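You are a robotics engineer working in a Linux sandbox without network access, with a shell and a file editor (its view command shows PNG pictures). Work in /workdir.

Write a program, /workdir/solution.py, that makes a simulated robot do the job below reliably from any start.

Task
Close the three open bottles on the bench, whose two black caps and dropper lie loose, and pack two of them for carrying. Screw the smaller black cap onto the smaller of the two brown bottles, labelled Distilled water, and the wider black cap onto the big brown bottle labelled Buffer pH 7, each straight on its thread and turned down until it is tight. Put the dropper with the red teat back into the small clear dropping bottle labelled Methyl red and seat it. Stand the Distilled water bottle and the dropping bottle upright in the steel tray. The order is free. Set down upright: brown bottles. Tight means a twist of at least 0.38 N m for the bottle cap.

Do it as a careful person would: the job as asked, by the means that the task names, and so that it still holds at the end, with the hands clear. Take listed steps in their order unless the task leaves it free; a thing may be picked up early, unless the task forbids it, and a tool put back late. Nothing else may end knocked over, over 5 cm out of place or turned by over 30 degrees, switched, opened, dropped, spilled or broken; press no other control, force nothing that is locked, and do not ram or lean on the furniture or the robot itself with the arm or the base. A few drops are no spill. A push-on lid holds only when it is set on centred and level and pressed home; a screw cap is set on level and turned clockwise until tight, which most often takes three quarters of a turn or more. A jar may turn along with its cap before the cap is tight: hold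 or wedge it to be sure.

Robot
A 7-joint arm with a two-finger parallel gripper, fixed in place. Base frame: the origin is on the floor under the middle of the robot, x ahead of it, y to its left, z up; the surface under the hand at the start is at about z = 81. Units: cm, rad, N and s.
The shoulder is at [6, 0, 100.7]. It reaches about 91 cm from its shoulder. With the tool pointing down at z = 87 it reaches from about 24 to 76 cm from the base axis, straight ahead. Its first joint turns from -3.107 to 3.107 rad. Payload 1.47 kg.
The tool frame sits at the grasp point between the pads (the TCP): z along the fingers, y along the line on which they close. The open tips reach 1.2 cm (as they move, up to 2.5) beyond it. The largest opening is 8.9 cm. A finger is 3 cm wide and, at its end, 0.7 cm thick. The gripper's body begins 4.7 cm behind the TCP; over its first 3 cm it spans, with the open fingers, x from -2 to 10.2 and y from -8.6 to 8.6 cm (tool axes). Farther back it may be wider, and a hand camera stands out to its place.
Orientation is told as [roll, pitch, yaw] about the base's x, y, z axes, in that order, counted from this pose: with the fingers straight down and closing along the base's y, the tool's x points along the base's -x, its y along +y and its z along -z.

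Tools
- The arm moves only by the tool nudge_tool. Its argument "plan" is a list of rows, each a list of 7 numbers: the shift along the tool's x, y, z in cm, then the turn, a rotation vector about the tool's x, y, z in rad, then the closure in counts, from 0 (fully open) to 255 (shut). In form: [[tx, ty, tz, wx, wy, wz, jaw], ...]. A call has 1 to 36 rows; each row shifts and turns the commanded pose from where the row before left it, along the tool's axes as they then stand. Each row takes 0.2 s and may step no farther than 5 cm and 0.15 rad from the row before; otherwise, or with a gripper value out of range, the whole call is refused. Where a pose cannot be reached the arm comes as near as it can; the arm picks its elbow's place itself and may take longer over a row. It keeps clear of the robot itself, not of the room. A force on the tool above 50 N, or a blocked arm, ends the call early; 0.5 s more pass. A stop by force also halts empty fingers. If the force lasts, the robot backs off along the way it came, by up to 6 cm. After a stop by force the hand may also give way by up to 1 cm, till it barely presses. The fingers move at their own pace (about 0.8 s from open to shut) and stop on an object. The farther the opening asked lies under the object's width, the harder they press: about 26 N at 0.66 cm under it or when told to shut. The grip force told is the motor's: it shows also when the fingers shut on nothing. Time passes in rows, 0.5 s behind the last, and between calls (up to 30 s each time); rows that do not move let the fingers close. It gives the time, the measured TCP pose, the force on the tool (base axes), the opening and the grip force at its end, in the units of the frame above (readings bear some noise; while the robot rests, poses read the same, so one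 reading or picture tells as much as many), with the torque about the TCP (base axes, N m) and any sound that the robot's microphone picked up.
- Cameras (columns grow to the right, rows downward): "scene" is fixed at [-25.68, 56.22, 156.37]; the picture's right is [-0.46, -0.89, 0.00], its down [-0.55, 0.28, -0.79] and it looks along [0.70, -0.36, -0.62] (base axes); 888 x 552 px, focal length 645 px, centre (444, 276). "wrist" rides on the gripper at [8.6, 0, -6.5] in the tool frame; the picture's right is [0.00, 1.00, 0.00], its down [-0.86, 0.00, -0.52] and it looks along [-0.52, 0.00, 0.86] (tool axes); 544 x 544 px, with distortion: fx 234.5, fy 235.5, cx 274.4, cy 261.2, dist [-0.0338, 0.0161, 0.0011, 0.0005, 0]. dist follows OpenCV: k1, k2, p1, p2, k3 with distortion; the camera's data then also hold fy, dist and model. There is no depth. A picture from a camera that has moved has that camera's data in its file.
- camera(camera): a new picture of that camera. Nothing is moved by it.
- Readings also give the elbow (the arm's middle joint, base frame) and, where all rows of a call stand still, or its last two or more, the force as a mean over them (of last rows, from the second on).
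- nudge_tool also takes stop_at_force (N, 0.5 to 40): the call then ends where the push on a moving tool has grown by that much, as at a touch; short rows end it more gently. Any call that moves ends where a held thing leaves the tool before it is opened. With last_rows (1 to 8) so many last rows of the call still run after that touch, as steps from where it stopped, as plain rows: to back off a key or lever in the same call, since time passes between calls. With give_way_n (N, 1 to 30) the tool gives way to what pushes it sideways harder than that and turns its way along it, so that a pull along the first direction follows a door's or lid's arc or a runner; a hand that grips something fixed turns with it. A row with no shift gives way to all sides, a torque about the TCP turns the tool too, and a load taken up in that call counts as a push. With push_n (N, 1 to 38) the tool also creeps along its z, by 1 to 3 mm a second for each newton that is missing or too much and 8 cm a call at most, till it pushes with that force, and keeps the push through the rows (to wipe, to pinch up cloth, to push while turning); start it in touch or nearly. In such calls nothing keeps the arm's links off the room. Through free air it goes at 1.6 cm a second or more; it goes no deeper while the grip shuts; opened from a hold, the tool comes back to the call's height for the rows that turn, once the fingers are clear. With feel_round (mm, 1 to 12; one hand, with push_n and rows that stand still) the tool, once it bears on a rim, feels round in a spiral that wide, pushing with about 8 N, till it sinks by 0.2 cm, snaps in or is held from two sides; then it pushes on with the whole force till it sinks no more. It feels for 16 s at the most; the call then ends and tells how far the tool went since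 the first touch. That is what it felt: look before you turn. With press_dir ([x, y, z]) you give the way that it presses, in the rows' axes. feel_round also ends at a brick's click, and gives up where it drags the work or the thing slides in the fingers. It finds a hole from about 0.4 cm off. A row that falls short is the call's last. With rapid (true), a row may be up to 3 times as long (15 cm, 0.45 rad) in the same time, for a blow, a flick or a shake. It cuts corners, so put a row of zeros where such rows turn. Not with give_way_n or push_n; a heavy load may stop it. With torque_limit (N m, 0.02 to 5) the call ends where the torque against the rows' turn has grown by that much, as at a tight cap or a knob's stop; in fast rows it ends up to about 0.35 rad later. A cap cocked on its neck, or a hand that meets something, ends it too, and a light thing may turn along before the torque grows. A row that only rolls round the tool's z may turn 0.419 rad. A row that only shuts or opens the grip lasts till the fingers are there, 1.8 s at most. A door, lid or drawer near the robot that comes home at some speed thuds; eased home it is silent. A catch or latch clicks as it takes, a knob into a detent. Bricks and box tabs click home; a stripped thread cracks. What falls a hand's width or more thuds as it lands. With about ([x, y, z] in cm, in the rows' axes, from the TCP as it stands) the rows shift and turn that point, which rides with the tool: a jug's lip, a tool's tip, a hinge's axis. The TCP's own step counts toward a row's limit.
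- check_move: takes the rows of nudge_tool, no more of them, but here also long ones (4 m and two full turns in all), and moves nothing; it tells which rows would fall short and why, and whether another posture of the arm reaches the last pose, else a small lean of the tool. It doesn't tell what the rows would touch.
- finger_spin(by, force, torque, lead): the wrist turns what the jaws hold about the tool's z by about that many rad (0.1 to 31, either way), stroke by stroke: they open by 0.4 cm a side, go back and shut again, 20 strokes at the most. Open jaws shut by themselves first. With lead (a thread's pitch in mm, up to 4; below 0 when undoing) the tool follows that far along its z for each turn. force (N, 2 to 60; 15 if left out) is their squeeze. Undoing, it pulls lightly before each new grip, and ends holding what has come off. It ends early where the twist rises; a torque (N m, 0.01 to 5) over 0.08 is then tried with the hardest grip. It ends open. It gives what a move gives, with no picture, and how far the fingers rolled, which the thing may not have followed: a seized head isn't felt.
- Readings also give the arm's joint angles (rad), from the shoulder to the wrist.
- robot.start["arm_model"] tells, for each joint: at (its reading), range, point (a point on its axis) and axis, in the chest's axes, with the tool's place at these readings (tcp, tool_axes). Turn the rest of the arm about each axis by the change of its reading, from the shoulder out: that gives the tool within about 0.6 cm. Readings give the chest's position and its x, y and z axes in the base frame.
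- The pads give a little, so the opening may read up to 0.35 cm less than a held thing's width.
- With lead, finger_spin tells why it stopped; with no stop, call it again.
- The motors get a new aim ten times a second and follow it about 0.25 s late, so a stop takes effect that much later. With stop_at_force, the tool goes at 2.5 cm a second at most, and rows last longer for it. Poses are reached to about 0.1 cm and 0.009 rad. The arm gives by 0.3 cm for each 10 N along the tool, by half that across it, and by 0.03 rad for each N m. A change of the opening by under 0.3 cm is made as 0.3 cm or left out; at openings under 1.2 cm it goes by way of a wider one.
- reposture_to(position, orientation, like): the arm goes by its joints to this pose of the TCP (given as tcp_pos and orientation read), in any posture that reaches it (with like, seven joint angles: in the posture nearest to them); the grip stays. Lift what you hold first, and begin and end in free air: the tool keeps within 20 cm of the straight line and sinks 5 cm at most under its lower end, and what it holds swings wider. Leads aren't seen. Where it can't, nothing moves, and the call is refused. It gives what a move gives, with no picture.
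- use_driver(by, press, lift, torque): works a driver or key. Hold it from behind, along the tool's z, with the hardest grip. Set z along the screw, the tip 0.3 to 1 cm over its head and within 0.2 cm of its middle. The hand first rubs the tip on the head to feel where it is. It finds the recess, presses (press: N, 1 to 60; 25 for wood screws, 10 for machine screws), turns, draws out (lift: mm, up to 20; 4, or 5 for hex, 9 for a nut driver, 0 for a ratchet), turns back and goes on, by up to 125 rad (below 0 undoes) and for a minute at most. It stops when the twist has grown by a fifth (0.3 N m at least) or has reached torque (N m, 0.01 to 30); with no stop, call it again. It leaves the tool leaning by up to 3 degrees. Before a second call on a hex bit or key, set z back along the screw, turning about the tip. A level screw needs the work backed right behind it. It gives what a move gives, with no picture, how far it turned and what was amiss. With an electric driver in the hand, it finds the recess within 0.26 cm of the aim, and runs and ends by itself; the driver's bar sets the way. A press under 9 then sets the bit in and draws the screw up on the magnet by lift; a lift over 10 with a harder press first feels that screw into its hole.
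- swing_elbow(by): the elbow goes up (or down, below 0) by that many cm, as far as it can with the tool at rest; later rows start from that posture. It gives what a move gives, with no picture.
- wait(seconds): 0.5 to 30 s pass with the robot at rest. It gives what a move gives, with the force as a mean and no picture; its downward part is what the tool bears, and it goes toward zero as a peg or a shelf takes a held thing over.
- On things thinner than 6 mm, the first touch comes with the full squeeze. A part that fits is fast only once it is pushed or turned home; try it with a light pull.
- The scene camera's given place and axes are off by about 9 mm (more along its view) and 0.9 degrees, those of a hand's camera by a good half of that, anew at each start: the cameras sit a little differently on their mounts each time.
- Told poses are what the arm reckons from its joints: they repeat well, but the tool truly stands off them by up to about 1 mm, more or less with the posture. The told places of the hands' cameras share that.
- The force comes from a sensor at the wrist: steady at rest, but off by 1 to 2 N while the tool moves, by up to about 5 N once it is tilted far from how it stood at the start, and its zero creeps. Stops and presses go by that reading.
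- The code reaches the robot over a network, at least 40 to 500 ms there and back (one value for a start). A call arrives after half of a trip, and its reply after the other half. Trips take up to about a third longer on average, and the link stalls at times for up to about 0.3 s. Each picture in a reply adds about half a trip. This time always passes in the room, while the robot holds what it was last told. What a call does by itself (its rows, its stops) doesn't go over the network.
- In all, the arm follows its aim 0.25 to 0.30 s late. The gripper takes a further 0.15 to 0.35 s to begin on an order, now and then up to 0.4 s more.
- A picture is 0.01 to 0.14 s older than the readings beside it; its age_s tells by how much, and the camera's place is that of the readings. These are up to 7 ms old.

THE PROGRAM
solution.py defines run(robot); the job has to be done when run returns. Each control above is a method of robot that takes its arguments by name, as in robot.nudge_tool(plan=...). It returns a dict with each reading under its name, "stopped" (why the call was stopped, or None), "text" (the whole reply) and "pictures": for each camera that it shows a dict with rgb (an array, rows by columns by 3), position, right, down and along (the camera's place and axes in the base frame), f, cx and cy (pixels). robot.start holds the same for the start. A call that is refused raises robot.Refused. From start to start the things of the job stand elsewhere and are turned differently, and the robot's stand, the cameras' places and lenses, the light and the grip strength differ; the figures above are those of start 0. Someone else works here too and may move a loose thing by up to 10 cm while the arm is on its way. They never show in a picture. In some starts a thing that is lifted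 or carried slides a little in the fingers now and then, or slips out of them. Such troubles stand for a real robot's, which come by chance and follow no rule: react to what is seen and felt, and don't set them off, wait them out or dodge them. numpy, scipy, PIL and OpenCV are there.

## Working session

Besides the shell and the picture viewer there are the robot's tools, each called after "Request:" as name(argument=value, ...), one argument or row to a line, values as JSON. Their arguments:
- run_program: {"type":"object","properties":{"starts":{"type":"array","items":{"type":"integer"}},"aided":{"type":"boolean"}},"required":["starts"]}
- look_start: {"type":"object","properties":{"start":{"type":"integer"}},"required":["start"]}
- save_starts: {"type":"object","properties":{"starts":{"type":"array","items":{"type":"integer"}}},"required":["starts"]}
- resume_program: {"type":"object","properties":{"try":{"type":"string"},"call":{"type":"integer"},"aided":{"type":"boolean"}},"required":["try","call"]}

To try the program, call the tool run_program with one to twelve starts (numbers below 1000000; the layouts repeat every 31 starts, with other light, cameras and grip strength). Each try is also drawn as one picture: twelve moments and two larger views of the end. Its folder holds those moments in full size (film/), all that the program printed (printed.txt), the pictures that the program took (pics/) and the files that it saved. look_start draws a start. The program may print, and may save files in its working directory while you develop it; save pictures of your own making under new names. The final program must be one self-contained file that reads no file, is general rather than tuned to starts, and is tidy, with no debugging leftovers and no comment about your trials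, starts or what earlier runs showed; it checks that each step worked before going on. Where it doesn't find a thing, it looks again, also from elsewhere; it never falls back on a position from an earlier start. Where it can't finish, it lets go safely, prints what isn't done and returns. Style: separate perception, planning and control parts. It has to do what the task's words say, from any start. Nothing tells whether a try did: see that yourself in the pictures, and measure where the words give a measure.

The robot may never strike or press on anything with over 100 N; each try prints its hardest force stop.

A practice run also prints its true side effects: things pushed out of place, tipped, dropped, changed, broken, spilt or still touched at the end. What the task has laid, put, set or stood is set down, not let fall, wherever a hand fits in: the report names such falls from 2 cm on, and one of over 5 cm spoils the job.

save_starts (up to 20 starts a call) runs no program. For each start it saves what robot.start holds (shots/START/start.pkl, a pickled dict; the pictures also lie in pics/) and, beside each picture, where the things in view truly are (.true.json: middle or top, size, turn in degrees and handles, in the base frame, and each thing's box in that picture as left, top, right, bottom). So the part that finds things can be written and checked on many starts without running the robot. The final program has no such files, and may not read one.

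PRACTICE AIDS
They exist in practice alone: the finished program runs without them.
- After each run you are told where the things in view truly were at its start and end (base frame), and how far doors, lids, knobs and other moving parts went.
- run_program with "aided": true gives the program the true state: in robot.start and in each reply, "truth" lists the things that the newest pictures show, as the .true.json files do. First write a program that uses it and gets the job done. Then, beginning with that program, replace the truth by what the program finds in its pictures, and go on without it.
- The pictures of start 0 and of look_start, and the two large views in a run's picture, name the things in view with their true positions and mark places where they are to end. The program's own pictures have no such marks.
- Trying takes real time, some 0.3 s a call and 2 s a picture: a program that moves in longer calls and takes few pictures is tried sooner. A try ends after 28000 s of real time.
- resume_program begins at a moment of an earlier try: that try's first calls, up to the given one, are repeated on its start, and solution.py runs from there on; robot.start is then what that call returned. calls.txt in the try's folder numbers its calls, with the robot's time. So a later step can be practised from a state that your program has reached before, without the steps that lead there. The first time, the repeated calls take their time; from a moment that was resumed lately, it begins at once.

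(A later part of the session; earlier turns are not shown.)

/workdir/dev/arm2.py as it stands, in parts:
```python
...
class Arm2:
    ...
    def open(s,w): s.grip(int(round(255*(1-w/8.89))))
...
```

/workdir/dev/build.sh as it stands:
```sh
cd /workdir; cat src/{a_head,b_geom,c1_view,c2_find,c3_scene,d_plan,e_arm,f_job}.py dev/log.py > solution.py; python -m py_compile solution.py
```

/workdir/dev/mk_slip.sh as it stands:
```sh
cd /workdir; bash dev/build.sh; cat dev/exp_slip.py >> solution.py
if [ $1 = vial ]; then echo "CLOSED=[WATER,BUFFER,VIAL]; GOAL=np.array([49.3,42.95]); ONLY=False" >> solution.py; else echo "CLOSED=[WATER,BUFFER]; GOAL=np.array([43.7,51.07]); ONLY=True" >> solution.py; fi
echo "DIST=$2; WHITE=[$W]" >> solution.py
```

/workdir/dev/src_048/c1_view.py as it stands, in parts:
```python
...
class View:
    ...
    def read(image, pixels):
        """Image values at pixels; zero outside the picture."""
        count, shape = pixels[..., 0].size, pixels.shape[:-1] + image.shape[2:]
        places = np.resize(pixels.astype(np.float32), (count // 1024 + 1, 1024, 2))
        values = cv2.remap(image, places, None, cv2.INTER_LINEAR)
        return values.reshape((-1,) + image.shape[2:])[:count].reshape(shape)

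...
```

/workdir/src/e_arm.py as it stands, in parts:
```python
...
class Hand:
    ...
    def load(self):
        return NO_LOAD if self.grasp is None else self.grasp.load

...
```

```bash
cd /workdir; cat src/d_plan.py
```

```text
# ======================================================================================
# Planning
# ======================================================================================

NO_LOAD = np.zeros((0, 4))
CAP_HANG = 2.85                 # a gripped cap's lower edge lies this far beyond the TCP
CAP_HOVER = 2.0                 # a cap is brought to this height over the neck
CAP_DEPTH = 2.13                # how far a cap goes over the neck before its thread bears
STROKE = 0.75 * np.pi           # a screwing stroke turns the hand from -STROKE to STROKE
DROPPER_LEAN = 0.15             # lean of the fingers as they take the lying dropper
DROPPER_GRIP = 2.6              # the fingers' edge lies this far from the dropper's middle
DROPPER_SEAT = 1.25             # height of the seated dropper's tip over the bottle's foot
CARRY_CLEARANCE = 1.1           # a carried foot keeps this close over what is under it, so that a slip is no fall
HOME = np.array([33.0, 27.0, 123.0, 0.8, 0.2, 0.0])      # high over everything


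def line(start, goal, step=4.0, polar=False):
    """Poses from `start` (left out) to `goal`; with `polar`, on an arc round the robot."""
    turn = np.hypot(goal[4] - start[4], abs(goal[3] - start[3]) + abs(goal[5] - start[5]))
    length = np.linalg.norm(goal[:3] - start[:3]) * (1.2 if polar else 1.0)
    count = int(max(1, np.ceil(length / step), np.ceil(turn / 0.12)))
    poses = []
    for t in np.arange(1, count + 1) / count:
        pose = start + (goal - start) * t
        if polar:
            r = radius(start) + (radius(goal) - radius(start)) * t
            pose[:2] = SHOULDER + r * unit(azimuth(start) + (azimuth(goal) - azimuth(start)) * t)
        poses.append(pose)
    return poses


def polyline(corners, step=4.0):
    return [pose for a, b in zip(corners, corners[1:]) for pose in line(a, b, step)]


def gap_to_posts(balls, posts):
    """Least distance between balls [x, y, z, r] and upright cylinders [x, y, r, top]."""
    if len(posts) == 0 or len(balls) == 0:
        return np.inf
    beside = np.linalg.norm(balls[:, None, :2] - posts[None, :, :2], axis=2) - posts[:, 2]
    above = balls[:, None, 2] - posts[:, 3]
    return float(np.min(np.hypot(np.maximum(beside, 0), np.maximum(above, 0)) - balls[:, None, 3]))


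def roomiest(options, enough, least=0.3):
    """Of (plan, room) pairs, the first plan with room enough, else the one with most; None if all are too tight."""
    best = None
    for plan, room in options:
        if room >= enough:
            return plan
        if room > least:
            best, least = plan, room
    return best


def survey_poses(shift=0.0):
    """Poses from which the wrist camera overlooks the bench."""
    stations = ((1.5, 42, 116, 0.45, 0.0), (1.0, 42, 116, 0.45, 0.0), (0.5, 42, 116, 0.45, 0.0),
                (0.0, 42, 116, 0.45, 0.0), (0.55, 45, 114, 0.0, 1.5), (0.8, 38, 114, 0.0, 2.8),
                (1.05, 45, 114, 0.0, -1.5))
    return [np.array([*(SHOULDER + (r + 25 * abs(shift)) * unit(angle + shift)), z, angle + shift, lean, spin])
            for angle, r, z, lean, spin in stations]


def next_touch(rim, misses):
    """The pose for the cap's next try: over the neck's likeliest place, given the level offsets at which the cap
    has met the rim, and turned anew, since cap and neck are not quite round."""
    offsets = floor_grid((-0.6, -0.6, 0.61, 0.61), 0.03)
    chance = (1 + np.sum(offsets ** 2, axis=2) / 0.3 ** 2) ** -4.0
    for miss in misses:
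        chance *= 1 - 0.35 * np.exp(-(np.linalg.norm(offsets - miss, axis=2) / 0.12) ** 4)
    offset = peaks(blur(chance, 2.0), offsets, 1, 0.0)[0]
    return rim + np.r_[offset, 0.0, 0.0, 0.0, 0.3 * len(misses) % (np.pi / 4)]


def way_out(poses, tcp, to_start):
    """Poses that end a failed carry: back at its start, or else at the nearest place with bare ground under it."""
    here, ground = nearest_pose(poses, tcp), min(poses[0][2], poses[-1][2])
    bare = [i for i, pose in enumerate(poses) if pose[2] < ground + TRAY_FLOOR + CARRY_CLEARANCE + 0.1]
    there = 0 if to_start else min(bare, key=lambda i: abs(i - here))
    step = 1 if there > here else -1
    way = [shifted(poses[i], 2.5 * UP) for i in range(here, there + step, step)] if there != here else []
    return way, at_level(poses[there], ground)


def dropper_load():
    """The gripped dropper as balls in the tool frame, from its teat to its tip."""
    sin, cos = np.sin(DROPPER_LEAN), np.cos(DROPPER_LEAN)
    along, up = np.array([-cos, 0.0, sin]), np.array([-sin, 0.0, -cos])
    middle = [-1.5, 0.0, 2.5] + DROPPER_GRIP * along + (DROPPER_AXIS - 0.15 - 3.0 * sin) * up
    return np.c_[middle + np.outer(np.linspace(-DROPPER_HALF, DROPPER_HALF, 15), along), np.linspace(1.1, 0.2, 15)]


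@dataclass
class Grasp:
    name: str
    pose: np.ndarray
    opening: float              # of the fingers as they come down
    rise: float                 # this far over the pose, the fingers are clear of the thing
    width: float                # what the fingers should close to
    load: np.ndarray            # the held thing as balls in the tool frame

    @property
    def hover(self):
        return shifted(self.pose, self.rise * UP)


class Paths:
    """Checks reach and clearance, and finds ways through free air."""

    def __init__(self, chain, scene):
        self.chain, self.scene = chain, scene

    def gap(self, pose, joints, hand, posts):
        """Clearance of arm and hand; the finger tips alone may come close to the bench."""
        placed = np.c_[hand[:, :3] @ frame(pose).T + pose[:3], hand[:, 3]]
        balls = np.vstack([placed, self.chain.balls(joints)])
        bulky = balls[balls[:, 3] > 1.6]
        return min(gap_to_posts(balls, posts), float(np.min(bulky[:, 2] - bulky[:, 3])) - self.scene.bench)

    def room(self, poses, hand, posts, joints=None, least=0.0):
        """Least clearance along the poses, from these joint angles on; -1 if under `least` or out of reach."""
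        spare, room = (0.16 if joints is None else 0.0), np.inf
        for pose in poses:
            joints = self.chain.solve(pose, joints)
            if joints is None or not self.chain.can_bend(joints, spare):
                return -1.0
            room = min(room, self.gap(pose, joints, hand, posts))
            if room < least:
                return -1.0
        return room

    def raised(self, pose, height, may_lean):
        """The pose lifted to a height, drawn in from the wall, and leaning as far as its reach asks."""
        pose = np.r_[pose[:4], min(pose[4], TRAVEL_LEAN), pose[5]]
        if pose[2] >= height:
            return pose
        pose = np.r_[SHOULDER + min(radius(pose), 66.0) * unit(azimuth(pose)), height, pose[3:]]
        for _ in range(12):
            joints = self.chain.solve(pose)
            if joints is not None and joints[3] > 0.6:
                break
            if may_lean and pose[4] + 0.1 < TRAVEL_LEAN:
                pose[4] += 0.1
            else:
                pose[:2] -= 2.0 * unit(azimuth(pose))
        return pose

    def ways(self, start, goal, rises):
        """Ways from one pose to another: short ones may go straight, others go over the top of things."""
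        swings_round = max(start[4], goal[4]) > TRAVEL_LEAN and abs(goal[3] - start[3]) > 0.3
        if np.linalg.norm(goal[:2] - start[:2]) < 15.0 and not swings_round:
            yield line(start, goal)
        for rise, may_lean in itertools.product(rises, (True, False)):
            first, second = (self.raised(p, self.scene.bench + rise, may_lean) for p in (start, goal))
            yield line(start, first) + line(first, second, polar=True) + line(second, goal)
        yield line(start, goal, polar=True)

    def route(self, start, joints, goal, hand, low=False):
        """Poses from here to the goal, with as much room as there is to be had."""
        posts, rises = self.scene.posts(), (20, 24, 28, 32, 37, 16, 43) if low else (32, 28, 37, 22, 16, 43)
        end = self.chain.solve(goal)
        if end is not None:
            tightest = min(self.gap(start, joints, hand, posts), self.gap(goal, end, hand, posts))
            for margin in (4.0, 2.0, 0.7):
                least = min(margin, tightest - 0.2)
                for poses in self.ways(start, goal, rises):
                    if self.room(poses, hand, posts, joints, least) > -1.0:
                        return poses
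        raise Trouble("no clear way for the arm")


class Planner(Paths):
    """Chooses the poses for each step; a plan is None where there is no reach or room for it."""

    def close_ups(self, name, hand):
        """Poses that show a thing closely from different sides."""
        scene, poses = self.scene, []
        top, posts = scene.foot(name) + UP * (scene.height(name) if name in SHAPES else 3.0), scene.posts()
        for spin, leans in ((1.4, (0.0, 0.2, 0.4, 0.6)), (0.0, (0.55, 0.75)), (-1.6, (0.0, 0.2, 0.4, 0.6))):
            options = (pose_with(top, [1.5, 0.0, back], azimuth(top), lean, spin)
                       for back in (9.0, 14.0, 19.0, 25.0) for lean in leans)
            poses.append(roomiest(((pose, self.room([pose], hand, posts)) for pose in options), 3.0, 1.5))
        return [pose for pose in poses if pose is not None]

    def round_grasp(self, name, heading, lean, spin):
        """A grip on the neck or cap of an upright thing."""
        shape, width = SHAPES[name], self.scene.grip_width(name)
        height = shape.grip_floor + np.cos(lean) + 1.5 * np.sin(lean)
        pose = pose_with(self.scene.foot(name) + height * UP, [0, 0, tip_reach(width) - 1.0], heading, lean, spin)
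        load = np.array([[0.0, 0.0, CAP_HANG - 1.5, shape.girth]]) if name not in LID_OF else NO_LOAD
        opening = width + (2.0 if name in LID_OF else 1.5)
        return Grasp(name, pose, opening, self.scene.height(name) - shape.grip_floor + 1.5, width, load)

    def room_to_take(self, name, grasp):
        return self.room([grasp.pose] + line(grasp.pose, grasp.hover), hand_balls(grasp.opening),
                         self.scene.posts(without=[name]))

    def cap_grasps(self, cap):
        """Two grips from straight above and square to each other: the first only centres the cap."""
        def options():
            for spin in np.r_[-0.8:0.8:0.2, 0.8:1.2:0.2, -2.6:-0.8:0.2]:
                pair = [self.round_grasp(cap, azimuth(self.scene.foot(cap)), 0.0, spin + turn) for turn in (np.pi / 2, 0)]
                yield pair, min(self.room_to_take(cap, grasp) for grasp in pair)
        return roomiest(options(), 1.5)

    def screw_pose(self, bottle):
        """The pose in which the gripped cap meets the bottle's rim, at the start of a stroke."""
        rim = self.scene.foot(bottle) + UP * (SHAPES[bottle].height + CAP_HANG)
        pose = np.r_[rim, azimuth(rim), 0.0, -STROKE]
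        high, low = shifted(pose, CAP_HOVER * UP), shifted(pose, -3.0 * UP)
        sweep = [high] + polyline([high, low, spun(low, STROKE)])
        room = self.room(sweep, hand_balls(6.0), self.scene.posts(without=[bottle]))
        return pose if room > 0.7 and self.chain.solve(high)[3] > 0.55 else None

    def screw_grasp(self, bottle, rim):
        """A grip on a cap that already sits on its bottle."""
        width = self.scene.grip_width(bottle)
        return Grasp(bottle, shifted(rim, -CAP_DEPTH * UP), width + 2.0, CAP_DEPTH + CAP_HOVER, width, NO_LOAD)

    def dropper_grasp(self):
        """A grip on the teat, with the fingers leaning toward the dropper's tip."""
        middle, load = self.scene.foot(DROPPER) + DROPPER_AXIS * UP, dropper_load()
        toward_tip = self.scene.places[DROPPER].heading
        outward = azimuth(middle[:2] - DROPPER_GRIP * unit(toward_tip))
        turn = wrap(toward_tip - outward)
        pose = pose_with(middle, load[len(load) // 2, :3], outward + turn, DROPPER_LEAN, np.copysign(np.pi, turn))
        grasps = [Grasp(DROPPER, pose, opening, 6.0, 1.44, load) for opening in (3.8, 3.0)]
        return roomiest(((grasp, self.room_to_take(DROPPER, grasp)) for grasp in grasps), 1.2)

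    def inward(self, pose, hand):
        """The pose moved level, as far from the bench's edge as it takes for a dropped thing to stay on it."""
        shifts, posts = at_height(floor_grid((-16, -16, 17, 17), 2.0).reshape(-1, 2), 0.0), self.scene.posts()
        gains = np.minimum(self.scene.from_edge(pose[:2] + shifts[:, :2]), 16.0) - 0.3 * np.linalg.norm(shifts, axis=1)
        for shift in shifts[np.argsort(-gains)]:
            goal = shifted(pose, shift)
            way = line(pose, goal, 2.0) + line(goal, shifted(goal, 14.0 * UP))
            if not shift.any() or self.room(way, hand, posts, least=1.2) > 0:
                return goal

    def lead_in(self, grasp, hand):
        """The pose from which a lid is put back; a dropper comes in on a slope, so that its tip trails."""
        if grasp.name != DROPPER:
            return grasp.hover
        poses = [shifted(grasp.pose, np.r_[ahead * unit(grasp.pose[3]), 11.0]) for ahead in (9.0, 6.0, 3.0)]
        ways = ((pose, self.room(line(grasp.hover, pose), hand, self.scene.posts())) for pose in poses)
        slope = roomiest(ways, 1.0)
        return shifted(grasp.pose, 11.0 * UP) if slope is None else slope

    def insertion(self, load):
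        """The pose in which the held dropper stands upright and seated in its bottle."""
        seat, axis = self.scene.foot(VIAL) + DROPPER_SEAT * UP, load[-1, :3] - load[0, :3]
        posts, lean = self.scene.posts(without=[VIAL, DROPPER]), np.arctan2(-axis[0], axis[2])

        def options():
            for turn, side in itertools.product((1.0, 0.8, 1.2, 1.4, 1.7, 2.0), (1, -1)):     # the wrist stays bent
                pose = pose_with(seat, load[-1, :3], azimuth(seat) + side * turn, lean, 0.0)
                yield pose, self.room([pose] + line(pose, shifted(pose, 10.0 * UP)), hand_balls(4.0), posts)
        return roomiest(options(), 3.0, 0.8)

    def beside(self, pose, hand):
        """Poses to the sides of a pose, which give what is in the hand other backgrounds."""
        posts = self.scene.posts()
        poses = [shifted(pose, frame(pose)[:, 1] * side + rise * UP) for rise in (0.0, 8.0) for side in (6.0, -6.0)]
        return [pose for pose in poses if self.room([pose], hand, posts) > 1.5][:2]

    def tracks(self, name, goal):
        """Ways for a carried thing's foot that keep low over what is in between, the best first."""
        scene, start, girth = self.scene, self.scene.foot(name), SHAPES[name].girth
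        rim, others = scene.posts_of(TRAY), scene.posts(without=[name, TRAY])
        posts, berths = np.vstack([*rim, others]), np.r_[np.full(len(rim), 0.8), np.full(len(others), 1.8)]
        middle, span, found = (start + goal)[:2] / 2, np.linalg.norm(goal - start), []
        for via in middle + floor_grid((-24, -24, 25, 25), 4.0).reshape(-1, 2) * min(1.0, span / 24):
            legs = [np.linspace(a, b, int(np.linalg.norm(b - a) / 0.6) + 2) for a, b in ((start[:2], via), (via, goal[:2]))]
            points = np.vstack([legs[0], legs[1][1:]])
            along = np.r_[0.0, np.cumsum(np.linalg.norm(np.diff(points, axis=0), axis=1))]
            gaps = np.linalg.norm(points[:, None] - posts[:, :2], axis=2) - posts[:, 2] - girth
            near = gaps < np.minimum(berths, 0.3 + 0.5 * np.minimum(along, along[-1] - along)[:, None])
            ground = np.where(near, posts[:, 3], max(start[2], goal[2])).max(axis=1)
            heights = np.max(ground - 2.0 * np.abs(along - along[:, None]), axis=1) + CARRY_CLEARANCE
            if np.all(scene.from_edge(points) > 0.5):
                found.append((along[-1] * (1 + np.mean(heights - scene.bench) / 3), at_height(points, heights)))
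        return [track for _, track in sorted(found, key=lambda pair: pair[0])]

    def carry(self, name, goal):
        """A grasp, and the poses that take the thing upright and low to over `goal`, the last with its foot there."""
        foot, posts = self.scene.foot(name), self.scene.posts(without=[name])
        turns = (0.0, 0.4, -0.4, 0.8, -0.8, 1.3, -1.3, 1.9, -1.9, 2.6, -2.6)

        def best_turn(lean, place, enough):
            def options():
                for turn in turns:
                    grasp = self.round_grasp(name, azimuth(place) + turn, lean, 0.0)
                    grasp.pose[:3] += place - foot
                    room = self.room_to_take(name, grasp)
                    yield (turn, room), room
            return roomiest(options(), enough)

        def options():
            tracks = self.tracks(name, goal)
            for lean in (0.0, 0.2, 0.4, 0.6):
                first, last = best_turn(lean, foot, 2.0), best_turn(lean, goal, 2.0)
                if first is None or last is None:
                    continue
                grasp = self.round_grasp(name, azimuth(foot) + first[0], lean, 0.0)
                in_tool = (foot - grasp.pose[:3]) @ frame(grasp.pose)
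                for track in tracks[:24:3]:
                    places = np.vstack([foot, track, goal])
                    shares = np.r_[0.0, np.linspace(0, 1, len(track)), 1.0]
                    poses = [pose_with(place, in_tool, azimuth(place) + first[0] + (last[0] - first[0]) * share, lean, 0.0)
                             for place, share in zip(places, shares)]
                    room = min(first[1], last[1], self.room(poses, hand_balls(grasp.width), posts))
                    yield (grasp, poses[1:]), room
                    if room >= min(first[1], last[1]):
                        break
        return roomiest(options(), 2.0)

    def tray_spot(self, name):
        """Where a bottle is to stand: at the tray's end that the other bottle leaves free, or as near to it as it fits."""
        scene = self.scene
        middle, axes = scene.foot(TRAY)[:2], scene.tray_axes()
        end = -np.sign((scene.foot(WATER if name == VIAL else VIAL)[:2] - middle) @ axes[:, 0])
        near_side = np.sign((SHOULDER - middle) @ axes[:, 1])
        wish = np.array([4.3 * end, 0.0] if name == WATER else [5.4 * end, 1.8 * near_side])
        spots = self.spots_round(name, middle + axes @ wish, 12.0, 1.0)
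        return next((spot for spot in spots if scene.in_tray(spot, 4.5)), None)

    def spots_round(self, name, point, reach, room):
        """Places near a point where a thing fits, nearest first."""
        shifts = sorted(floor_grid(square((0, 0), reach), 0.5).reshape(-1, 2), key=np.linalg.norm)
        spots = (self.scene.standing_at(point[:2] + shift) for shift in shifts if np.linalg.norm(shift) <= reach)
        return (spot for spot in spots if self.fits(name, spot, room))

    def fits(self, name, foot, room):
        """Whether a thing could stand at a place with so much room round it."""
        return gap_to_posts(np.array([[*foot, SHAPES[name].girth]]), self.scene.posts(without=[name])) > room

    def allows(self, plan, name, foot):
        """Whether there would be a plan with a thing standing at another place."""
        place, self.scene.places[name] = self.scene.places[name], Place(foot)
        try:
            return plan() is not None
        finally:
            self.scene.places[name] = place

    def better_spot(self, name, plan):
        """The nearest bare place on the bench that a thing can be carried to and that allows a plan."""
        scene, foot = self.scene, self.scene.foot(name)
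        clear = cv2.distanceTransform(scene.bare.astype(np.uint8), cv2.DIST_L2, 5) > SHAPES[name].girth + 2.0
        spots = [scene.standing_at(spot) for spot in scene.cells[::2, ::2][clear[::2, ::2]] if not scene.in_tray(spot, 0.0)]
        spots.sort(key=lambda spot: np.linalg.norm(spot - foot))
        good = (spot for spot in spots if self.fits(name, spot, 2.5)
                and all(self.allows(plan, name, spot + np.r_[out * unit(azimuth(spot)), 0.0]) for out in (2.0, 0.0)))
        return next((spot for spot in itertools.islice(good, 8) if self.carry(name, spot) is not None), None)
```

```bash
cd /workdir; cat src/e_arm.py
```

```text
# ======================================================================================
# Control
# ======================================================================================

STILL = [0.0] * 6
GIVE = 0.03                     # cm by which the arm gives for each newton along the tool
TIGHT = 0.38                    # the least twist for a tight cap
TWIST_AIM = {WATER: 0.41, BUFFER: 0.50}     # the lighter bottle turns along under much more


class Arm:
    """Moves the hand through poses and keeps track of where it has been told to be."""

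    def __init__(self, robot):
        self.robot, self.reply = robot, robot.start
        self.jaw, self.pose = 0, None
        self.aim_at_reading()

    tcp = property(lambda self: read_tool(self.reply)[0])
    joints = property(lambda self: np.array(self.reply["joint angles"], float))
    force = property(lambda self: np.array(self.reply["wrist_force"], float))
    moment = property(lambda self: np.array(self.reply["moment"], float))
    opening = property(lambda self: float(self.reply["width"]))

    def aim_at_reading(self, share=1.0):
        """Draw the reckoned commanded pose toward the measured one."""
        tcp, axes = read_tool(self.reply)
        if share < 1.0 and np.linalg.norm(tcp - self.aim) < 0.2:
            tcp = self.aim + share * (tcp - self.aim)
            axes = self.aim_axes @ Rotation.from_rotvec(share * rotvec(self.aim_axes.T @ axes)).as_matrix()
        self.aim, self.aim_axes = tcp, axes

    def take_stock(self, poses):
        """Carry on from where the hand is, with the angles of the nearest of the poses."""
        self.aim_at_reading()
        nearest = min(poses, key=lambda pose: np.linalg.norm(pose[:3] - self.aim)
                      + 20 * np.linalg.norm(rotvec(frame(pose).T @ self.aim_axes)))
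        self.pose = np.r_[self.aim, nearest[3:]]
        self.pose[5] += rotvec(frame(self.pose).T @ self.aim_axes)[2]

    def call(self, control, **arguments):
        try:
            self.reply = control(**arguments)
        except self.robot.Refused as refusal:
            self.aim_at_reading()
            raise Trouble(f"the robot refused a move: {refusal}") from refusal

    def send(self, rows, **options):
        """Run rows as they are; gives the reason if the arm stopped on the way, else None."""
        self.call(self.robot.nudge_tool, plan=[[*map(float, row), self.jaw] for row in rows], **options)
        if 'heard' in self.reply['text'] or (self.reply['stopped'] and 'as much' not in self.reply['stopped'] and 'torque grew' not in self.reply['stopped']): print('TEXT', self.reply['t'], self.reply['stopped'], [l for l in self.reply['text'].split('\n') if 'heard' in l], self.reply['width'], self.tcp)  # LOG
        return self.reply["stopped"] or ("out of reach" if "out of reach" in self.reply["text"] else None)

    def straighten(self):
        """Take out a tilt or offset that the hand has picked up in giving way."""
        shift, tilt = self.aim_axes.T @ (self.pose[:3] - self.aim), rotvec(self.aim_axes.T @ frame(self.pose))
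        count = int(min(36, max(np.linalg.norm(shift) / 0.8, np.linalg.norm(tilt) / 0.025)))
        if count:
            self.send([np.r_[shift, tilt] / count] * count)
            self.aim, self.aim_axes = self.pose[:3], frame(self.pose)

    def follow(self, poses, **options):
        """Go through the poses; gives the reason if the arm stopped on the way, else None."""
        for first in range(0, len(poses), 36):
            self.straighten()
            batch, rows = poses[first:first + 36], []
            for pose in batch:
                axes = frame(pose)
                rows.append([*(self.aim_axes.T @ (pose[:3] - self.aim)), *rotvec(self.aim_axes.T @ axes)])
                self.aim, self.aim_axes = pose[:3], axes
            stop = self.send(rows, **options)
            if stop:
                self.take_stock([self.pose] + batch)
                return stop
            self.pose = batch[-1].copy()
            self.aim_at_reading(0.4)
        return None

    def move(self, goal, step=4.0, **options):
        return self.follow(line(self.pose, goal, step), **options)

    def rise(self, height, step=1.0, **options):
        return self.move(shifted(self.pose, height * UP), step, **options)

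    def turn(self, angle, **options):
        """Spin the hand where it stands."""
        count = int(np.ceil(abs(angle) / 0.14))
        stop = self.send([[0, 0, 0, 0, 0, angle / count]] * count, **options)
        self.take_stock([spun(self.pose, self.pose[5] + share * angle) for share in np.linspace(0, 1, count + 1)])
        return stop

    def reposture(self, pose, joints):
        orientation = Rotation.from_matrix(frame(pose) @ READ_ZERO).as_euler("xyz")
        self.call(self.robot.reposture_to, position=pose[:3].tolist(), orientation=orientation.tolist(),
                  like=joints.tolist())
        self.take_stock([pose])

    def raise_elbow(self):
        self.call(self.robot.swing_elbow, by=20.0)
        self.take_stock([self.pose])

    def set_opening(self, opening):
        self.jaw = int(np.clip(round(255 * (1 - opening / MAX_OPENING)), 0, 255))
        self.send([STILL])
        return self.opening

    def shut(self):
        return self.set_opening(0.0)

    def rest(self):
        """Stand still for a moment; gives the force."""
        self.call(self.robot.wait, seconds=0.5)
        return self.force

    def picture(self):
        return {**self.reply, **self.robot.camera(camera="wrist")}


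class Hand:
    """The moves in which the hand touches things."""

    def __init__(self, arm):
        self.arm = arm
        self.grasp = None                       # how the thing in the fingers was taken
        self.unloaded = np.zeros(3)             # the force reading with empty fingers

    def load(self):
        return NO_LOAD if self.grasp is None else self.grasp.load

    def balls(self):
        return np.vstack([hand_balls(self.arm.opening), self.load()])

    def holds(self):
        return self.grasp is not None and self.arm.opening > 0.6 * self.grasp.width

    def check_hold(self):
        if not self.holds():
            raise Slip("the thing has slipped out of the fingers")

    def take(self, grasp):
        """Come down round a thing and shut the fingers on it."""
        arm = self.arm
        if arm.move(grasp.pose, step=0.5, stop_at_force=4.0):
            if arm.tcp[2] > grasp.pose[2] + 0.35:
                raise Trouble("the fingers met something on their way down")
            arm.rise(0.15)
        self.unloaded, self.grasp = arm.rest(), grasp
        if abs(arm.shut() - grasp.width) > 0.35:
            self.let_go()
            raise Trouble("the fingers did not close on the thing")
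        LOG('took', arm.opening, arm.reply['finger_force'])

    def let_go(self, play=None):
        """Take the push off the arm and open the fingers."""
        arm, grasp = self.arm, self.grasp
        push = (arm.force - self.unloaded)[2]
        if push > 3.0:
            arm.send([[*(arm.aim_axes.T @ UP * GIVE * push), 0, 0, 0]])
        arm.set_opening(grasp.opening if play is None else grasp.width + play)
        arm.take_stock([arm.pose])
        self.grasp = None

    def set_down(self, pose):
        """Lower the held thing until the ground takes it, let go and rise clear of it."""
        arm, rise = self.arm, self.grasp.rise
        weight = max((self.unloaded - arm.rest())[2], 0.0)
        stop = arm.move(shifted(pose, -1.3 * UP), step=0.15, stop_at_force=weight + 2.5)
        stands = stop or (self.unloaded - arm.force)[2] < 0.5 * weight - 1.0
        LOG('set down', stop, arm.tcp - pose[:3], arm.force, weight)
        if self.holds() and (not stands or arm.tcp[2] > pose[2] + 2.6):
            raise Trouble("the thing did not come to stand where it should")
        self.let_go()
        arm.rise(rise)

    def put_back(self):
        """Lay the held lid down where it was taken, let go and rise clear of it."""
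        arm, grasp = self.arm, self.grasp
        if not arm.move(shifted(grasp.pose, 1.0 * UP), step=0.5, stop_at_force=12.0):
            arm.move(shifted(grasp.pose, -1.0 * UP), step=0.15, stop_at_force=2.5)
        LOG('put back', arm.tcp - grasp.pose[:3], arm.force)
        self.let_go()
        arm.rise(grasp.rise)

    def lead(self, poses):
        """Take the held thing through the poses, and a little higher each time it meets something."""
        arm = self.arm
        for extra in np.arange(5) * 0.8:
            self.check_hold()
            path = [shifted(pose, extra * UP) for pose in poses]
            if not arm.follow(polyline([arm.pose] + path, 1.0), stop_at_force=4.0):
                return
            LOG('carry stop', arm.reply['stopped'], arm.tcp, arm.force, arm.opening)
            self.check_hold()
            arm.rise(0.8)
            poses = poses[nearest_pose(poses, arm.tcp):]
        raise Trouble("the carried thing keeps meeting something")

    def carry(self, poses):
        """Lift the held thing, take it along the poses and set it down in the last;
        before each climb, feel for the ground to tell whether the thing has slid."""
        arm, first, low = self.arm, 0, min(pose[2] for pose in poses[:-1]) + 0.05
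        arm.move(poses[0], step=0.3)
        for i in range(3, len(poses) - 1):
            if poses[i][2] < low < poses[i + 1][2]:
                self.lead(poses[first:i + 1])
                if arm.move(at_level(poses[i], self.grasp.pose[2] + 0.4), step=0.15, stop_at_force=3.5):
                    LOG('slid', arm.tcp[2] - self.grasp.pose[2], arm.force)
                    raise Slip("the thing has slid in the fingers")
                first = i
        self.lead(poses[first:-1])
        self.check_hold()
        self.set_down(poses[-1])

    def set_cap_on(self, rim):
        """Feel for the neck with light touches, and lower the held cap onto its thread."""
        arm, misses = self.arm, []
        while True:
            over = next_touch(rim, misses)
            arm.move(shifted(over, 0.7 * UP), step=1.0)
            self.check_hold()
            stop = arm.move(shifted(over, -1.4 * UP), step=0.1, stop_at_force=1.5)
            LOG('peck', len(misses), (arm.tcp - rim[:3]).round(2), arm.opening)
            if not stop:
                break
            if abs(arm.tcp[2] - rim[2]) > 0.7:
                raise Slip("the cap has slid in the fingers")
            misses.append(arm.tcp[:2] - rim[:2])
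            if len(misses) == 40:
                raise Trouble("the cap did not go over the neck")
            arm.rise(0.5)
        stop = arm.move(shifted(over, -(CAP_DEPTH + 1.0) * UP), step=0.1, stop_at_force=4.0)
        self.check_hold()
        LOG('thread', (arm.tcp - rim[:3]).round(2), stop)
        if not stop or abs(rim[2] - CAP_DEPTH - arm.tcp[2]) > 0.7:
            raise Trouble("the cap did not come to rest on the thread")

    def regrip(self, pose):
        """Let go of the cap on its bottle and grip it anew."""
        grasp = self.grasp
        self.let_go(play=1.4)
        self.arm.move(pose, step=1.0)
        self.unloaded, self.grasp = self.arm.force, grasp
        if abs(self.arm.shut() - grasp.width) > 0.35:
            raise Trouble("the cap is not on its bottle")
        return self.arm.opening

    def run_down(self, pose):
        """Turn the cap lightly until it gets stiff."""
        arm = self.arm
        for _ in range(4):
            arm.send([STILL] * 3, push_n=8.0)
            LOG('stroke from', arm.pose[5], arm.tcp.round(2))
            if arm.turn(STROKE - arm.pose[5], push_n=8.0, torque_limit=0.12):
                LOG('stroke to', arm.pose[5], arm.tcp.round(2), arm.opening)
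                return
            self.regrip(spun(pose, -STROKE))
        raise Trouble("the cap turns without getting tight")

    def grip_flats(self, pose):
        """Grip the many-sided cap where it is narrowest."""
        spins = -0.8 + np.arange(6) * np.pi / 36
        widths = np.array([self.regrip(spun(pose, spin)) for spin in spins])
        narrowest = np.angle(-np.sum(widths * np.exp(12j * spins))) / 12
        self.regrip(spun(pose, narrowest - np.pi / 6))
        LOG('flats', widths, self.arm.opening)

    def press(self, push, unloaded_moment):
        """Press the bottle straight onto the bench, so that it does not turn along."""
        arm = self.arm
        arm.send([STILL] * 6, push_n=push)
        for _ in range(3):
            sideways = [arm.aim_axes.T @ (0.02 * reading * [1, 1, 0])
                        for reading in (arm.force - self.unloaded, arm.moment - unloaded_moment)]
            arm.send([np.concatenate(sideways), STILL, STILL], push_n=push)
        arm.take_stock([arm.pose])

    def tighten(self, pose, aim):
        """Turn the cap in small steps under a push that grows while the twist stays short of the aim;
        gives the twist that the wrist read at least twice."""
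        arm = self.arm
        self.grip_flats(pose)
        zero, grip = arm.moment, arm.reply["finger_force"]
        push, most = min(27.0, 0.92 * grip), min(31.0, 1.13 * grip)     # under more the fingers slide
        self.press(push, zero)
        height, twists = arm.tcp[2], [0.0]
        while len(twists) < 28 and arm.tcp[2] > height - 0.5 and sum(twist >= aim for twist in twists) < 3:
            if len(twists) > 10 and twists[-1] < aim:
                push = min(push + 0.8, most)
            arm.turn(0.045, push_n=push)
            twists.append(arm.moment[2] - zero[2])
        LOG('tighten', grip, push, np.round(twists, 2), round(height - arm.tcp[2], 2), arm.opening)
        return sorted(twists)[-2]

    def seat_dropper(self, seat):
        """Lead the held dropper into the mouth and press it home; gives whether it snapped in."""
        arm = self.arm
        if arm.move(shifted(seat, 2.2 * UP), step=0.2, stop_at_force=2.0):
            LOG('stopped at mouth', (arm.tcp - seat[:3]).round(2))
            return False
        for push in (12.0, 18.0):
            arm.move(shifted(seat, -1.3 * UP), step=0.1, stop_at_force=push)
            LOG('seated', (arm.tcp - seat[:3]).round(2), 'snap' in arm.reply['text'])
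            if "snap" in arm.reply["text"]:
                return True
        return False
```

```bash
cd /workdir; cat src/f_job.py dev/log.py dev/exp_slip.py
```

```text
# ======================================================================================
# Job
# ======================================================================================

TRIES = 6
NEAR_HOME = 4.0                 # a bottle this near to where it stood is in its place


def planned(plan, what):
    if plan is None:
        raise Trouble(f"there is no room to {what}")
    return plan


class Job:
    """Looks at the bench, does the next step that is open, and looks again."""

    def __init__(self, robot):
        self.robot, self.scene = robot, Scene()
        self.chain, self.arm = Chain(robot.start), Arm(robot)
        self.planner, self.hand = Planner(self.chain, self.scene), Hand(self.arm)
        self.white, self.calibrated = white_level(robot.start["pictures"]["wrist"]["rgb"]), False
        self.failures = Counter()       # for each step; None stands for getting clear and looking round
        self.fast = set()               # bottles whose lid is known to be tight or seated
        self.homes = {}                 # where things stood before they were moved for room
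        self.clear_height = 0.0         # from here up, the hand is clear of what it works on

    def astray(self):
        """How far each joint is from the posture with the elbow up."""
        usual = self.chain.solve(self.arm.pose)
        return np.zeros(7) if usual is None else np.abs(self.arm.joints - usual)

    def go(self, goal):
        """Move through free air; the dropper goes low and slowly."""
        arm, hand = self.arm, self.hand
        if self.astray()[0] > 0.35:
            arm.raise_elbow()
        LOG('go', arm.joints, self.astray().max(), goal)
        gently = hand.grasp is not None and hand.grasp.name == DROPPER
        poses = self.planner.route(arm.pose, arm.joints, goal, hand.balls(), low=gently)
        stop = arm.follow(polyline([arm.pose] + poses, 1.5) if gently else poses)
        self.clear_height = 0.0
        if hand.grasp is not None:
            hand.check_hold()
        if stop:
            raise Trouble(f"the arm was stopped on its way: {stop}")

    def unwind(self):
        """Bring an arm that has wound itself up back to its usual posture, high over the bench."""
        if self.arm.pose is not None:
            if self.astray()[4] < 1.5:
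                return
            LOG('UNWIND', self.arm.joints)
            self.go(self.planner.raised(self.arm.pose, HOME[2], False))
        self.arm.reposture(HOME, self.chain.solve(HOME))

    def view(self):
        return View(self.arm.picture(), self.scene.mount, self.white, self.hand.load())

    def views_from(self, poses):
        views = []
        for pose in poses:
            self.go(pose)
            views.append(self.view())
        return views

    def survey(self):
        """Find everything; where something is missing, look from other places as well."""
        scene, views = self.scene, []
        loose = scene.loose_lids() - ({self.hand.grasp.name} if self.hand.grasp else set())
        self.unwind()
        for shift in (0.0, 0.25, -0.25):
            views += self.views_from(survey_poses(shift))
            if not self.calibrated:
                scene.mount, scene.bench = calibrate(views)
                self.calibrated = True
                LOG('calib', scene.mount * 100, scene.bench)
            scene.survey(views, loose)
            if scene.places.keys() >= {TRAY, *LID_OF, *loose}:
                return
            LOG('MISSING', {TRAY, *LID_OF, *loose} - scene.places.keys())

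    def locate(self, name):
        """Measure a thing's place from close by, and search for it if it has been moved."""
        for _ in range(3):
            old = self.scene.foot(name)
            new = self.scene.measure(name, self.views_from(self.planner.close_ups(name, self.hand.balls())))
            if new is not None and np.linalg.norm(new.foot - old) < 1.0:
                self.scene.places[name] = new
                return
            LOG('MOVED', name)
            self.survey()
        raise Trouble(f"the {name} could not be located")

    def approach(self, name, hover):
        """Go to just over a thing and see that it is still there."""
        self.go(hover)
        self.clear_height = hover[2]
        if not self.scene.still_there(name, [self.view()]):
            raise Trouble(f"the {name} is no longer where it was")

    def take(self, grasp):
        self.arm.set_opening(grasp.opening)
        self.approach(grasp.name, grasp.hover)
        self.hand.take(grasp)

    def lift_lid(self, grasp):
        self.take(grasp)
        del self.scene.places[grasp.name]
        self.arm.move(grasp.hover, step=1.0)
        self.hand.check_hold()

    def move_thing(self, name, goal):
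        """Carry an upright thing to a place; if that fails, set down what is still in the fingers."""
        arm, hand = self.arm, self.hand
        grasp, poses = planned(self.planner.carry(name, goal), f"carry the {name}")
        self.take(grasp)
        try:
            hand.carry(poses)
        except Trouble as trouble:
            self.clear_height = arm.tcp[2] + grasp.rise
            if arm.opening > EMPTY_OPENING:
                way, rest = way_out([grasp.pose] + poses, arm.tcp, to_start=not isinstance(trouble, Slip))
                grasp.width = arm.opening
                hand.lead(way)
                hand.set_down(rest)
            raise
        self.scene.places[name] = Place(goal)

    def make_room(self, plan, *names):
        """If there is no plan as things stand, move one of these things to the nearest spot that allows one."""
        if plan() is not None:
            return
        for name in names:
            spot = self.planner.better_spot(name, plan)
            if spot is not None:
                LOG('RELOCATE', name, self.scene.foot(name), spot)
                self.locate(name)
                self.homes.setdefault(name, self.scene.foot(name))
                return self.move_thing(name, spot)

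    def fetch_cap(self, cap):
        self.make_room(lambda: self.planner.cap_grasps(cap), cap)
        self.locate(cap)
        centring, grasp = planned(self.planner.cap_grasps(cap), f"take the {cap}")
        self.take(centring)
        self.hand.let_go()
        self.arm.rise(centring.rise)
        self.lift_lid(grasp)

    def screw_cap(self, bottle):
        arm, hand, planner, cap = self.arm, self.hand, self.planner, LID_OF[bottle]
        self.make_room(lambda: planner.screw_pose(bottle), bottle)
        self.locate(bottle)
        rim = planned(planner.screw_pose(bottle), f"screw on the {cap}")
        if bottle in self.scene.closed:
            self.take(planner.screw_grasp(bottle, rim))
        else:
            self.fetch_cap(cap)
            self.approach(bottle, shifted(rim, CAP_HOVER * UP))
            hand.set_cap_on(rim)
            self.scene.closed.add(bottle)
        pose = np.r_[arm.tcp[:2], rim[2] - CAP_DEPTH, rim[3:]]
        hand.run_down(pose)
        twists = []
        while len(twists) < 3 and max(twists, default=0.0) < TWIST_AIM[bottle]:
            twists.append(hand.tighten(pose, TWIST_AIM[bottle]))
        if max(twists) < TIGHT:
            raise Trouble(f"the {cap} did not get tight")
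        print(f"The {cap} is on, with a twist of {max(twists):.2f} N m.")
        self.fast.add(bottle)

    def insert_dropper(self, bottle):
        arm, hand, planner = self.arm, self.hand, self.planner
        self.make_room(lambda: planner.insertion(dropper_load()), bottle)
        self.make_room(planner.dropper_grasp, *LID_OF)
        self.locate(bottle)
        self.locate(DROPPER)
        grasp = planned(planner.dropper_grasp(), "take the dropper")
        hover = shifted(planned(planner.insertion(grasp.load), "put in the dropper"), 10.0 * UP)
        self.lift_lid(grasp)
        arm.move(planner.inward(arm.pose, hand.balls()), step=1.0)
        LOG('inward', arm.tcp - grasp.pose[:3], self.scene.from_edge(np.array([grasp.pose[:2], arm.tcp[:2]])))
        hand.check_hold()
        views = self.views_from(planner.beside(hover, hand.balls()) + [hover])
        TRUTH(self, grasp)
        load = fit_held_dropper(views, grasp.load)
        if load is None:
            raise Trouble("the dropper hangs askew in the fingers")
        if not self.scene.vial_below(views[-1]):
            raise Trouble(f"the {bottle} is no longer where it was")
        LOG('load', load[7], load[-1])
        seat = planned(planner.insertion(load), "put in the dropper")
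        self.go(shifted(seat, 9.0 * UP))
        self.clear_height = hover[2]
        if not hand.seat_dropper(seat):
            raise Trouble("the dropper did not snap in")
        self.scene.closed.add(bottle)
        self.fast.add(bottle)

    def pack(self, bottle):
        self.locate(bottle)
        self.move_thing(bottle, planned(self.planner.tray_spot(bottle), f"stand the {bottle} in the tray"))

    def bring_back(self, bottle):
        self.locate(bottle)
        spots = self.planner.spots_round(bottle, self.homes[bottle], NEAR_HOME - 1.0, 0.4)
        self.move_thing(bottle, planned(next(spots, None), f"stand the {bottle} back in its place"))

    def rise_clear(self):
        if self.arm.tcp[2] < self.clear_height - 0.3:
            self.arm.rise(self.clear_height - self.arm.tcp[2])

    def withdraw(self):
        """Put back a lid that is not on its bottle, let go, and rise clear."""
        hand, grasp = self.hand, self.hand.grasp
        loose = grasp and grasp.name in self.scene.loose_lids()
        if loose and hand.holds():
            self.rise_clear()
            self.go(self.planner.lead_in(grasp, hand.balls()))
            hand.put_back()
        elif grasp:
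            hand.let_go()
        self.rise_clear()

    def open_steps(self):
        feet = {name: self.scene.foot(name) for name in LID_OF.keys() & self.scene.places.keys()}
        packed = {name for name, foot in feet.items() if self.scene.in_tray(foot, 4.0)}
        back = {name for name, foot in feet.items() if np.linalg.norm(self.homes.get(name, foot) - foot) < NEAR_HOME}
        steps = ((self.screw_cap, WATER, self.fast), (self.screw_cap, BUFFER, self.fast), (self.bring_back, BUFFER, back),
                 (self.pack, WATER, packed), (self.insert_dropper, VIAL, self.fast), (self.pack, VIAL, packed))
        return [(step, name) for step, name, done in steps if name not in done]

    def next_step(self):
        """Each bottle's steps go in their order, and packing waits for the caps to leave the tray;
        a step that keeps failing lets the other bottles go first."""
        firsts = {}
        for step, name in self.open_steps():
            firsts.setdefault(name, (step, name))
        ready = [work for work in firsts.values() if self.failures[work] < TRIES]
        if any(step == self.screw_cap for step, _ in ready):
            ready = [(step, name) for step, name in ready if step != self.pack]
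        return min(ready, key=lambda work: self.failures[work] // 3, default=None)

    def run(self):
        while self.failures[None] < TRIES:
            work = None
            try:
                self.withdraw()
                self.survey()
                work = self.next_step()
                if work is None:
                    break
                step, name = work
                LOG('==', step.__name__, name, self.arm.reply['t'])
                step(name)
            except Trouble as trouble:
                print(f"Looking again: {trouble}.", self.arm.reply['t'])
                DUMP(self, sum(self.failures.values()))
                self.failures[work] += 1
        else:
            self.let_go_safely()
        left = [f"{step.__name__.replace('_', ' ')} ({name})" for step, name in self.open_steps()]
        print("Not done: " + ", ".join(left) if left else "All done.", self.arm.reply['t'])

    def let_go_safely(self):
        """Lower whatever is still held until it rests, open the fingers and rise."""
        if self.hand.holds():
            self.arm.rise(self.scene.bench - self.arm.tcp[2], step=0.5, stop_at_force=5.0)
        self.arm.set_opening(MAX_OPENING)
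        self.arm.rise(8.0, stop_at_force=10.0)


def run(robot):
    Job(robot).run()


np.set_printoptions(precision=2, suppress=True, linewidth=200)
_log = open('log.txt', 'w')
_print = print
def LOG(*a): _print(*[round(float(x), 2) if isinstance(x, float) else x[:60] if isinstance(x, str) else x for x in a], file=_log, flush=True)
def print(*a):
    _print(*a, file=_log, flush=True)
    if a[0] != 'TEXT': _print(*a)
import pickle, sys, traceback
def DUMP(job, n):
    sc = job.scene; _print(traceback.format_exc()[-600:], file=_log)
    pickle.dump(dict(bench=sc.bench, mount=sc.mount, places={k: (p.foot, p.heading) for k, p in sc.places.items()}, closed=sc.closed, top=sc.top, bare=sc.bare,
                     clutter=sc.clutter, pose=job.arm.pose, joints=job.arm.joints, hand=job.hand.balls()), open(f'dump{n}.pkl', 'wb'))
def TRUTH(job, grasp):
    if 'truth' not in job.robot.start: return
    tcp, R = read_tool(job.arm.reply)
    for t in job.robot.camera(camera='wrist')['truth']:
        if t['name'] == 'dropper': LOG('truth', t['tilt'], (np.array(t['centre']) - tcp) @ R, 'nominal', grasp.load[7])

_trace = open('trace.txt', 'w')
_call = Arm.call
def _traced(self, control, **a):
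    before = self.aim.copy()
    try:
        _call(self, control, **a)
    finally:
        tcp, R = read_tool(self.reply)
        plan = a.get('plan', [])
        tilt = rotvec(R.T @ frame(self.pose)) if self.pose is not None else None
        _print(round(self.reply['t'], 1), getattr(control, '__name__', '?'), len(plan), np.array(plan[0]) if plan else '', {k: round(v, 2) for k, v in a.items() if isinstance(v, float)}, 'tcp', tcp, 'aim', self.aim, 'aimtilt', rotvec(R.T @ self.aim_axes), 'F', self.force, 'M', self.moment, 'w', self.opening, self.reply['finger_force'], (self.reply.get('stopped') or '')[:50], file=_trace, flush=True)
Arm.call = _traced

def run(robot):
    st = pickle.load(open('/workdir/shots/5/start.pkl', 'rb')) if 'arm_model' not in robot.start else robot.start
    robot.start = {**st, **robot.start, 'pictures': st['pictures']} if st is not robot.start else robot.start
    job = Job(robot); arm = job.arm; p = arm.tcp
    job.white = np.array(WHITE); job.calibrated = True
    job.scene.mount = np.array([-0.4, -0.27, 0.39, 15.22, -7.59, -131.76, 0.32]) / 100; job.scene.bench = 81.0
    job.scene.closed = set(CLOSED); job.fast = set(CLOSED)
    arm.take_stock([np.r_[p, azimuth(p), l, s] for s in np.arange(-2.4, 2.5, 0.2) for l in (0, .2, .45)])
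    follow = arm.follow; state = {'done': False}
    def slipping(poses, **o):
        if not state['done'] and job.hand.grasp is not None and o.get('stop_at_force') == 4.0:
            ks = [k for k, q in enumerate(poses) if np.linalg.norm(q[:2] - GOAL) < DIST]
            if ks:
                state['done'] = True
                follow(poses[:ks[0] + 1], **o)
                w = arm.opening; print('release at', arm.tcp, w)
                arm.call(robot.nudge_tool, plan=[[0] * 6 + [int(255 * (1 - (w + 0.25) / MAX_OPENING))], [0] * 6 + [255], [0] * 6 + [255]])
                print('after', arm.opening, arm.force, [l for l in arm.reply['text'].split('\n') if 'heard' in l],
                      [(t['name'], t['centre'], t['tilt']) for t in robot.camera(camera='wrist')['truth'] if 'centre' in t and np.linalg.norm(t['centre'][:2] - arm.tcp[:2]) < 7])
                if arm.opening < w - 0.5: return 'left'
                return follow(poses[ks[0] + 1:], **o)
        return follow(poses, **o)
    arm.follow = slipping
    if ONLY: job.failures[(job.insert_dropper, VIAL)] = 99
    job.run()
```

```bash
cd /workdir; W="193,188,179" bash dev/mk_slip.sh vial 9.5; tail -3 solution.py; sed -n 265,275p runs/049_start377/calls.txt | cut -c1-200
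```

```text
    job.run()
CLOSED=[WATER,BUFFER,VIAL]; GOAL=np.array([49.3,42.95]); ONLY=False
DIST=9.5; WHITE=[193,188,179]
265 556.5 s camera
266 557.6 s nudge_tool
267 565.1 s nudge_tool
268 571.6 s nudge_tool
269 572.9 s nudge_tool
270 575.8 s nudge_tool
271 581.3 s nudge_tool
272 581.5 s camera
273 583.1 s swing_elbow
274 585.6 s nudge_tool
275 585.8 s camera
```

Request:
resume_program(
  try="049_start377",
  call=271,
  aided=true,
)

```text
start 377: the program crashed; ended at 581 s after 0 calls; force stops 0; side effects: none; picture: runs/050_start377/film.png
truly, at the start (base frame, cm): reagent bottle middle [33.8, 21.6, 90.6], turned -106.0 degrees; reagent bottle middle [12.4, 61.1, 92.3], turned 124.0 degrees; dropping bottle middle [46.9, 5.4, 85.2], turned 51.0 degrees; steel tray top [46.7, 48.1, 81.3], turned -45.0 degrees; dropper middle [27.3, 34.4, 82.1], turned -45.0 degrees
truly, at the end (base frame, cm): reagent bottle middle [43.7, 51.1, 91.0], turned -107.0 degrees; reagent bottle middle [12.4, 61.1, 92.3], turned 129.0 degrees; dropping bottle middle [46.8, 5.6, 85.2], turned 52.0 degrees; bottle cap middle [12.4, 61.1, 102.7], turned 97.0 degrees; bottle cap middle [43.7, 51.1, 99.5], turned 124.0 degrees
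truly, parts that move: end socket cover turns from 0 (shut) to 140 (open) degrees: -0 at the start, -0 to -0 on the way, -0 at the end
Traceback (most recent call last):
  File "solution.py", line 1690, in run
    job = Job(robot); arm = job.arm; p = arm.tcp
  File "solution.py", line 1400, in __init__
    self.white, self.calibrated = white_level(robot.start["pictures"]["wrist"]["rgb"]), False
                                              ~~~~~~~~~~~~~~~~~~~~~~~^^^^^^^^^
KeyError: 'wrist'
```

```bash
cd /workdir; python - <<'E'
s=open('dev/exp_slip.py').read()
s=s.replace("""    st = pickle.load(open('/workdir/shots/5/start.pkl', 'rb')) if 'arm_model' not in robot.start else robot.start
    robot.start = {**st, **robot.start, 'pictures': st['pictures']} if st is not robot.start else robot.start
""","""    st = pickle.load(open('/workdir/shots/5/start.pkl', 'rb'))
    robot.start = {**st, **robot.start, 'pictures': st['pictures']}
""")
open('dev/exp_slip.py','w').write(s)
E
ls shots | head -40 | tr '\n' ' '; W="193,188,179" bash dev/mk_slip.sh vial 9.5
```

```text
0 1 10 105 11 12 13 14 15 16 17 18 19 2 20 200 201 202 203 204 205 206 207 208 209 21 210 211 212 213 214 215 216 217 218 22 23 24 25 26 
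```

Request:
resume_program(
  try="049_start377",
  call=271,
  aided=true,
)

```text
start 377: the program ran to its end; ended at 717 s after 60 calls; force stops 0; side effects: none; picture: runs/051_start377/film.png
truly, at the start (base frame, cm): reagent bottle middle [33.8, 21.6, 90.6], turned -106.0 degrees; reagent bottle middle [12.4, 61.1, 92.3], turned 124.0 degrees; dropping bottle middle [46.9, 5.4, 85.2], turned 51.0 degrees; steel tray top [46.7, 48.1, 81.3], turned -45.0 degrees; dropper middle [27.3, 34.4, 82.1], turned -45.0 degrees
truly, at the end (base frame, cm): reagent bottle middle [43.7, 51.1, 91.0], turned -107.0 degrees; reagent bottle middle [12.4, 61.1, 92.3], turned 129.0 degrees; dropping bottle middle [49.2, 42.9, 85.6], turned 14.0 degrees; bottle cap middle [43.7, 51.1, 99.5], turned 124.0 degrees; bottle cap middle [12.4, 61.1, 102.7], turned 97.0 degrees; dropper middle [49.2, 42.9, 88.2], turned 115.0 degrees; steel tray middle [46.7, 48.1, 83.1], turned -45.0 degrees
truly, parts that move: end socket cover turns from 0 (shut) to 140 (open) degrees: -0 at the start, -0 to -0 on the way, -0 at the end
release at [47.93 33.94 95.8 ] 2.65
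after 2.67 [ 0.1 -0.1 -1.7] [] [('dropping bottle', [48.0, 34.0, 90.6], 1), ('dropper', [48.0, 33.9, 93.2], 1)]
All done. 717.0
```

```bash
cd /workdir; sed -i 's/(w + 0.25)/(w + OPEN)/' dev/exp_slip.py; sed -i 's/WHITE=\[\$W\]/WHITE=[$W]; OPEN=${3:-0.5}/' dev/mk_slip.sh; W="193,188,179" bash dev/mk_slip.sh vial 9.5 0.45; tail -1 solution.py
```

```text
DIST=9.5; WHITE=[193,188,179]; OPEN=0.45
```

Request:
resume_program(
  try="049_start377",
  call=271,
  aided=true,
)

```text
start 377: the program ran to its end; ended at 794 s after 94 calls; force stops 0; side effects: none; picture: runs/052_start377/film.png
truly, at the start (base frame, cm): reagent bottle middle [33.8, 21.6, 90.6], turned -106.0 degrees; reagent bottle middle [12.4, 61.1, 92.3], turned 124.0 degrees; dropping bottle middle [46.9, 5.4, 85.2], turned 51.0 degrees; steel tray top [46.7, 48.1, 81.3], turned -45.0 degrees; dropper middle [27.3, 34.4, 82.1], turned -45.0 degrees
truly, at the end (base frame, cm): reagent bottle middle [43.7, 51.1, 91.0], turned -107.0 degrees; reagent bottle middle [12.4, 61.1, 92.3], turned 129.0 degrees; dropping bottle middle [49.3, 42.9, 85.6], turned -42.0 degrees; bottle cap middle [43.7, 51.1, 99.5], turned 124.0 degrees; bottle cap middle [12.4, 61.1, 102.7], turned 97.0 degrees; dropper middle [49.3, 42.9, 88.2], turned 59.0 degrees; steel tray middle [46.7, 48.1, 83.1], turned -45.0 degrees
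truly, parts that move: end socket cover turns from 0 (shut) to 140 (open) degrees: -0 at the start, -0 to -0 on the way, -0 at the end
release at [45.34 34.98 95.82] 2.65
after 0.0 [ 0.1 -0.1 -0.5] [] [('dropping bottle', [41.6, 31.3, 85.2], 0), ('dropper', [41.6, 31.3, 87.8], 0)]
Looking again: the thing has slipped out of the fingers. 671.9
All done. 793.5
```

```bash
cd /workdir; W="193,188,179" bash dev/mk_slip.sh vial 5.5 0.34; tail -1 solution.py
```

```text
DIST=5.5; WHITE=[193,188,179]; OPEN=0.34
```

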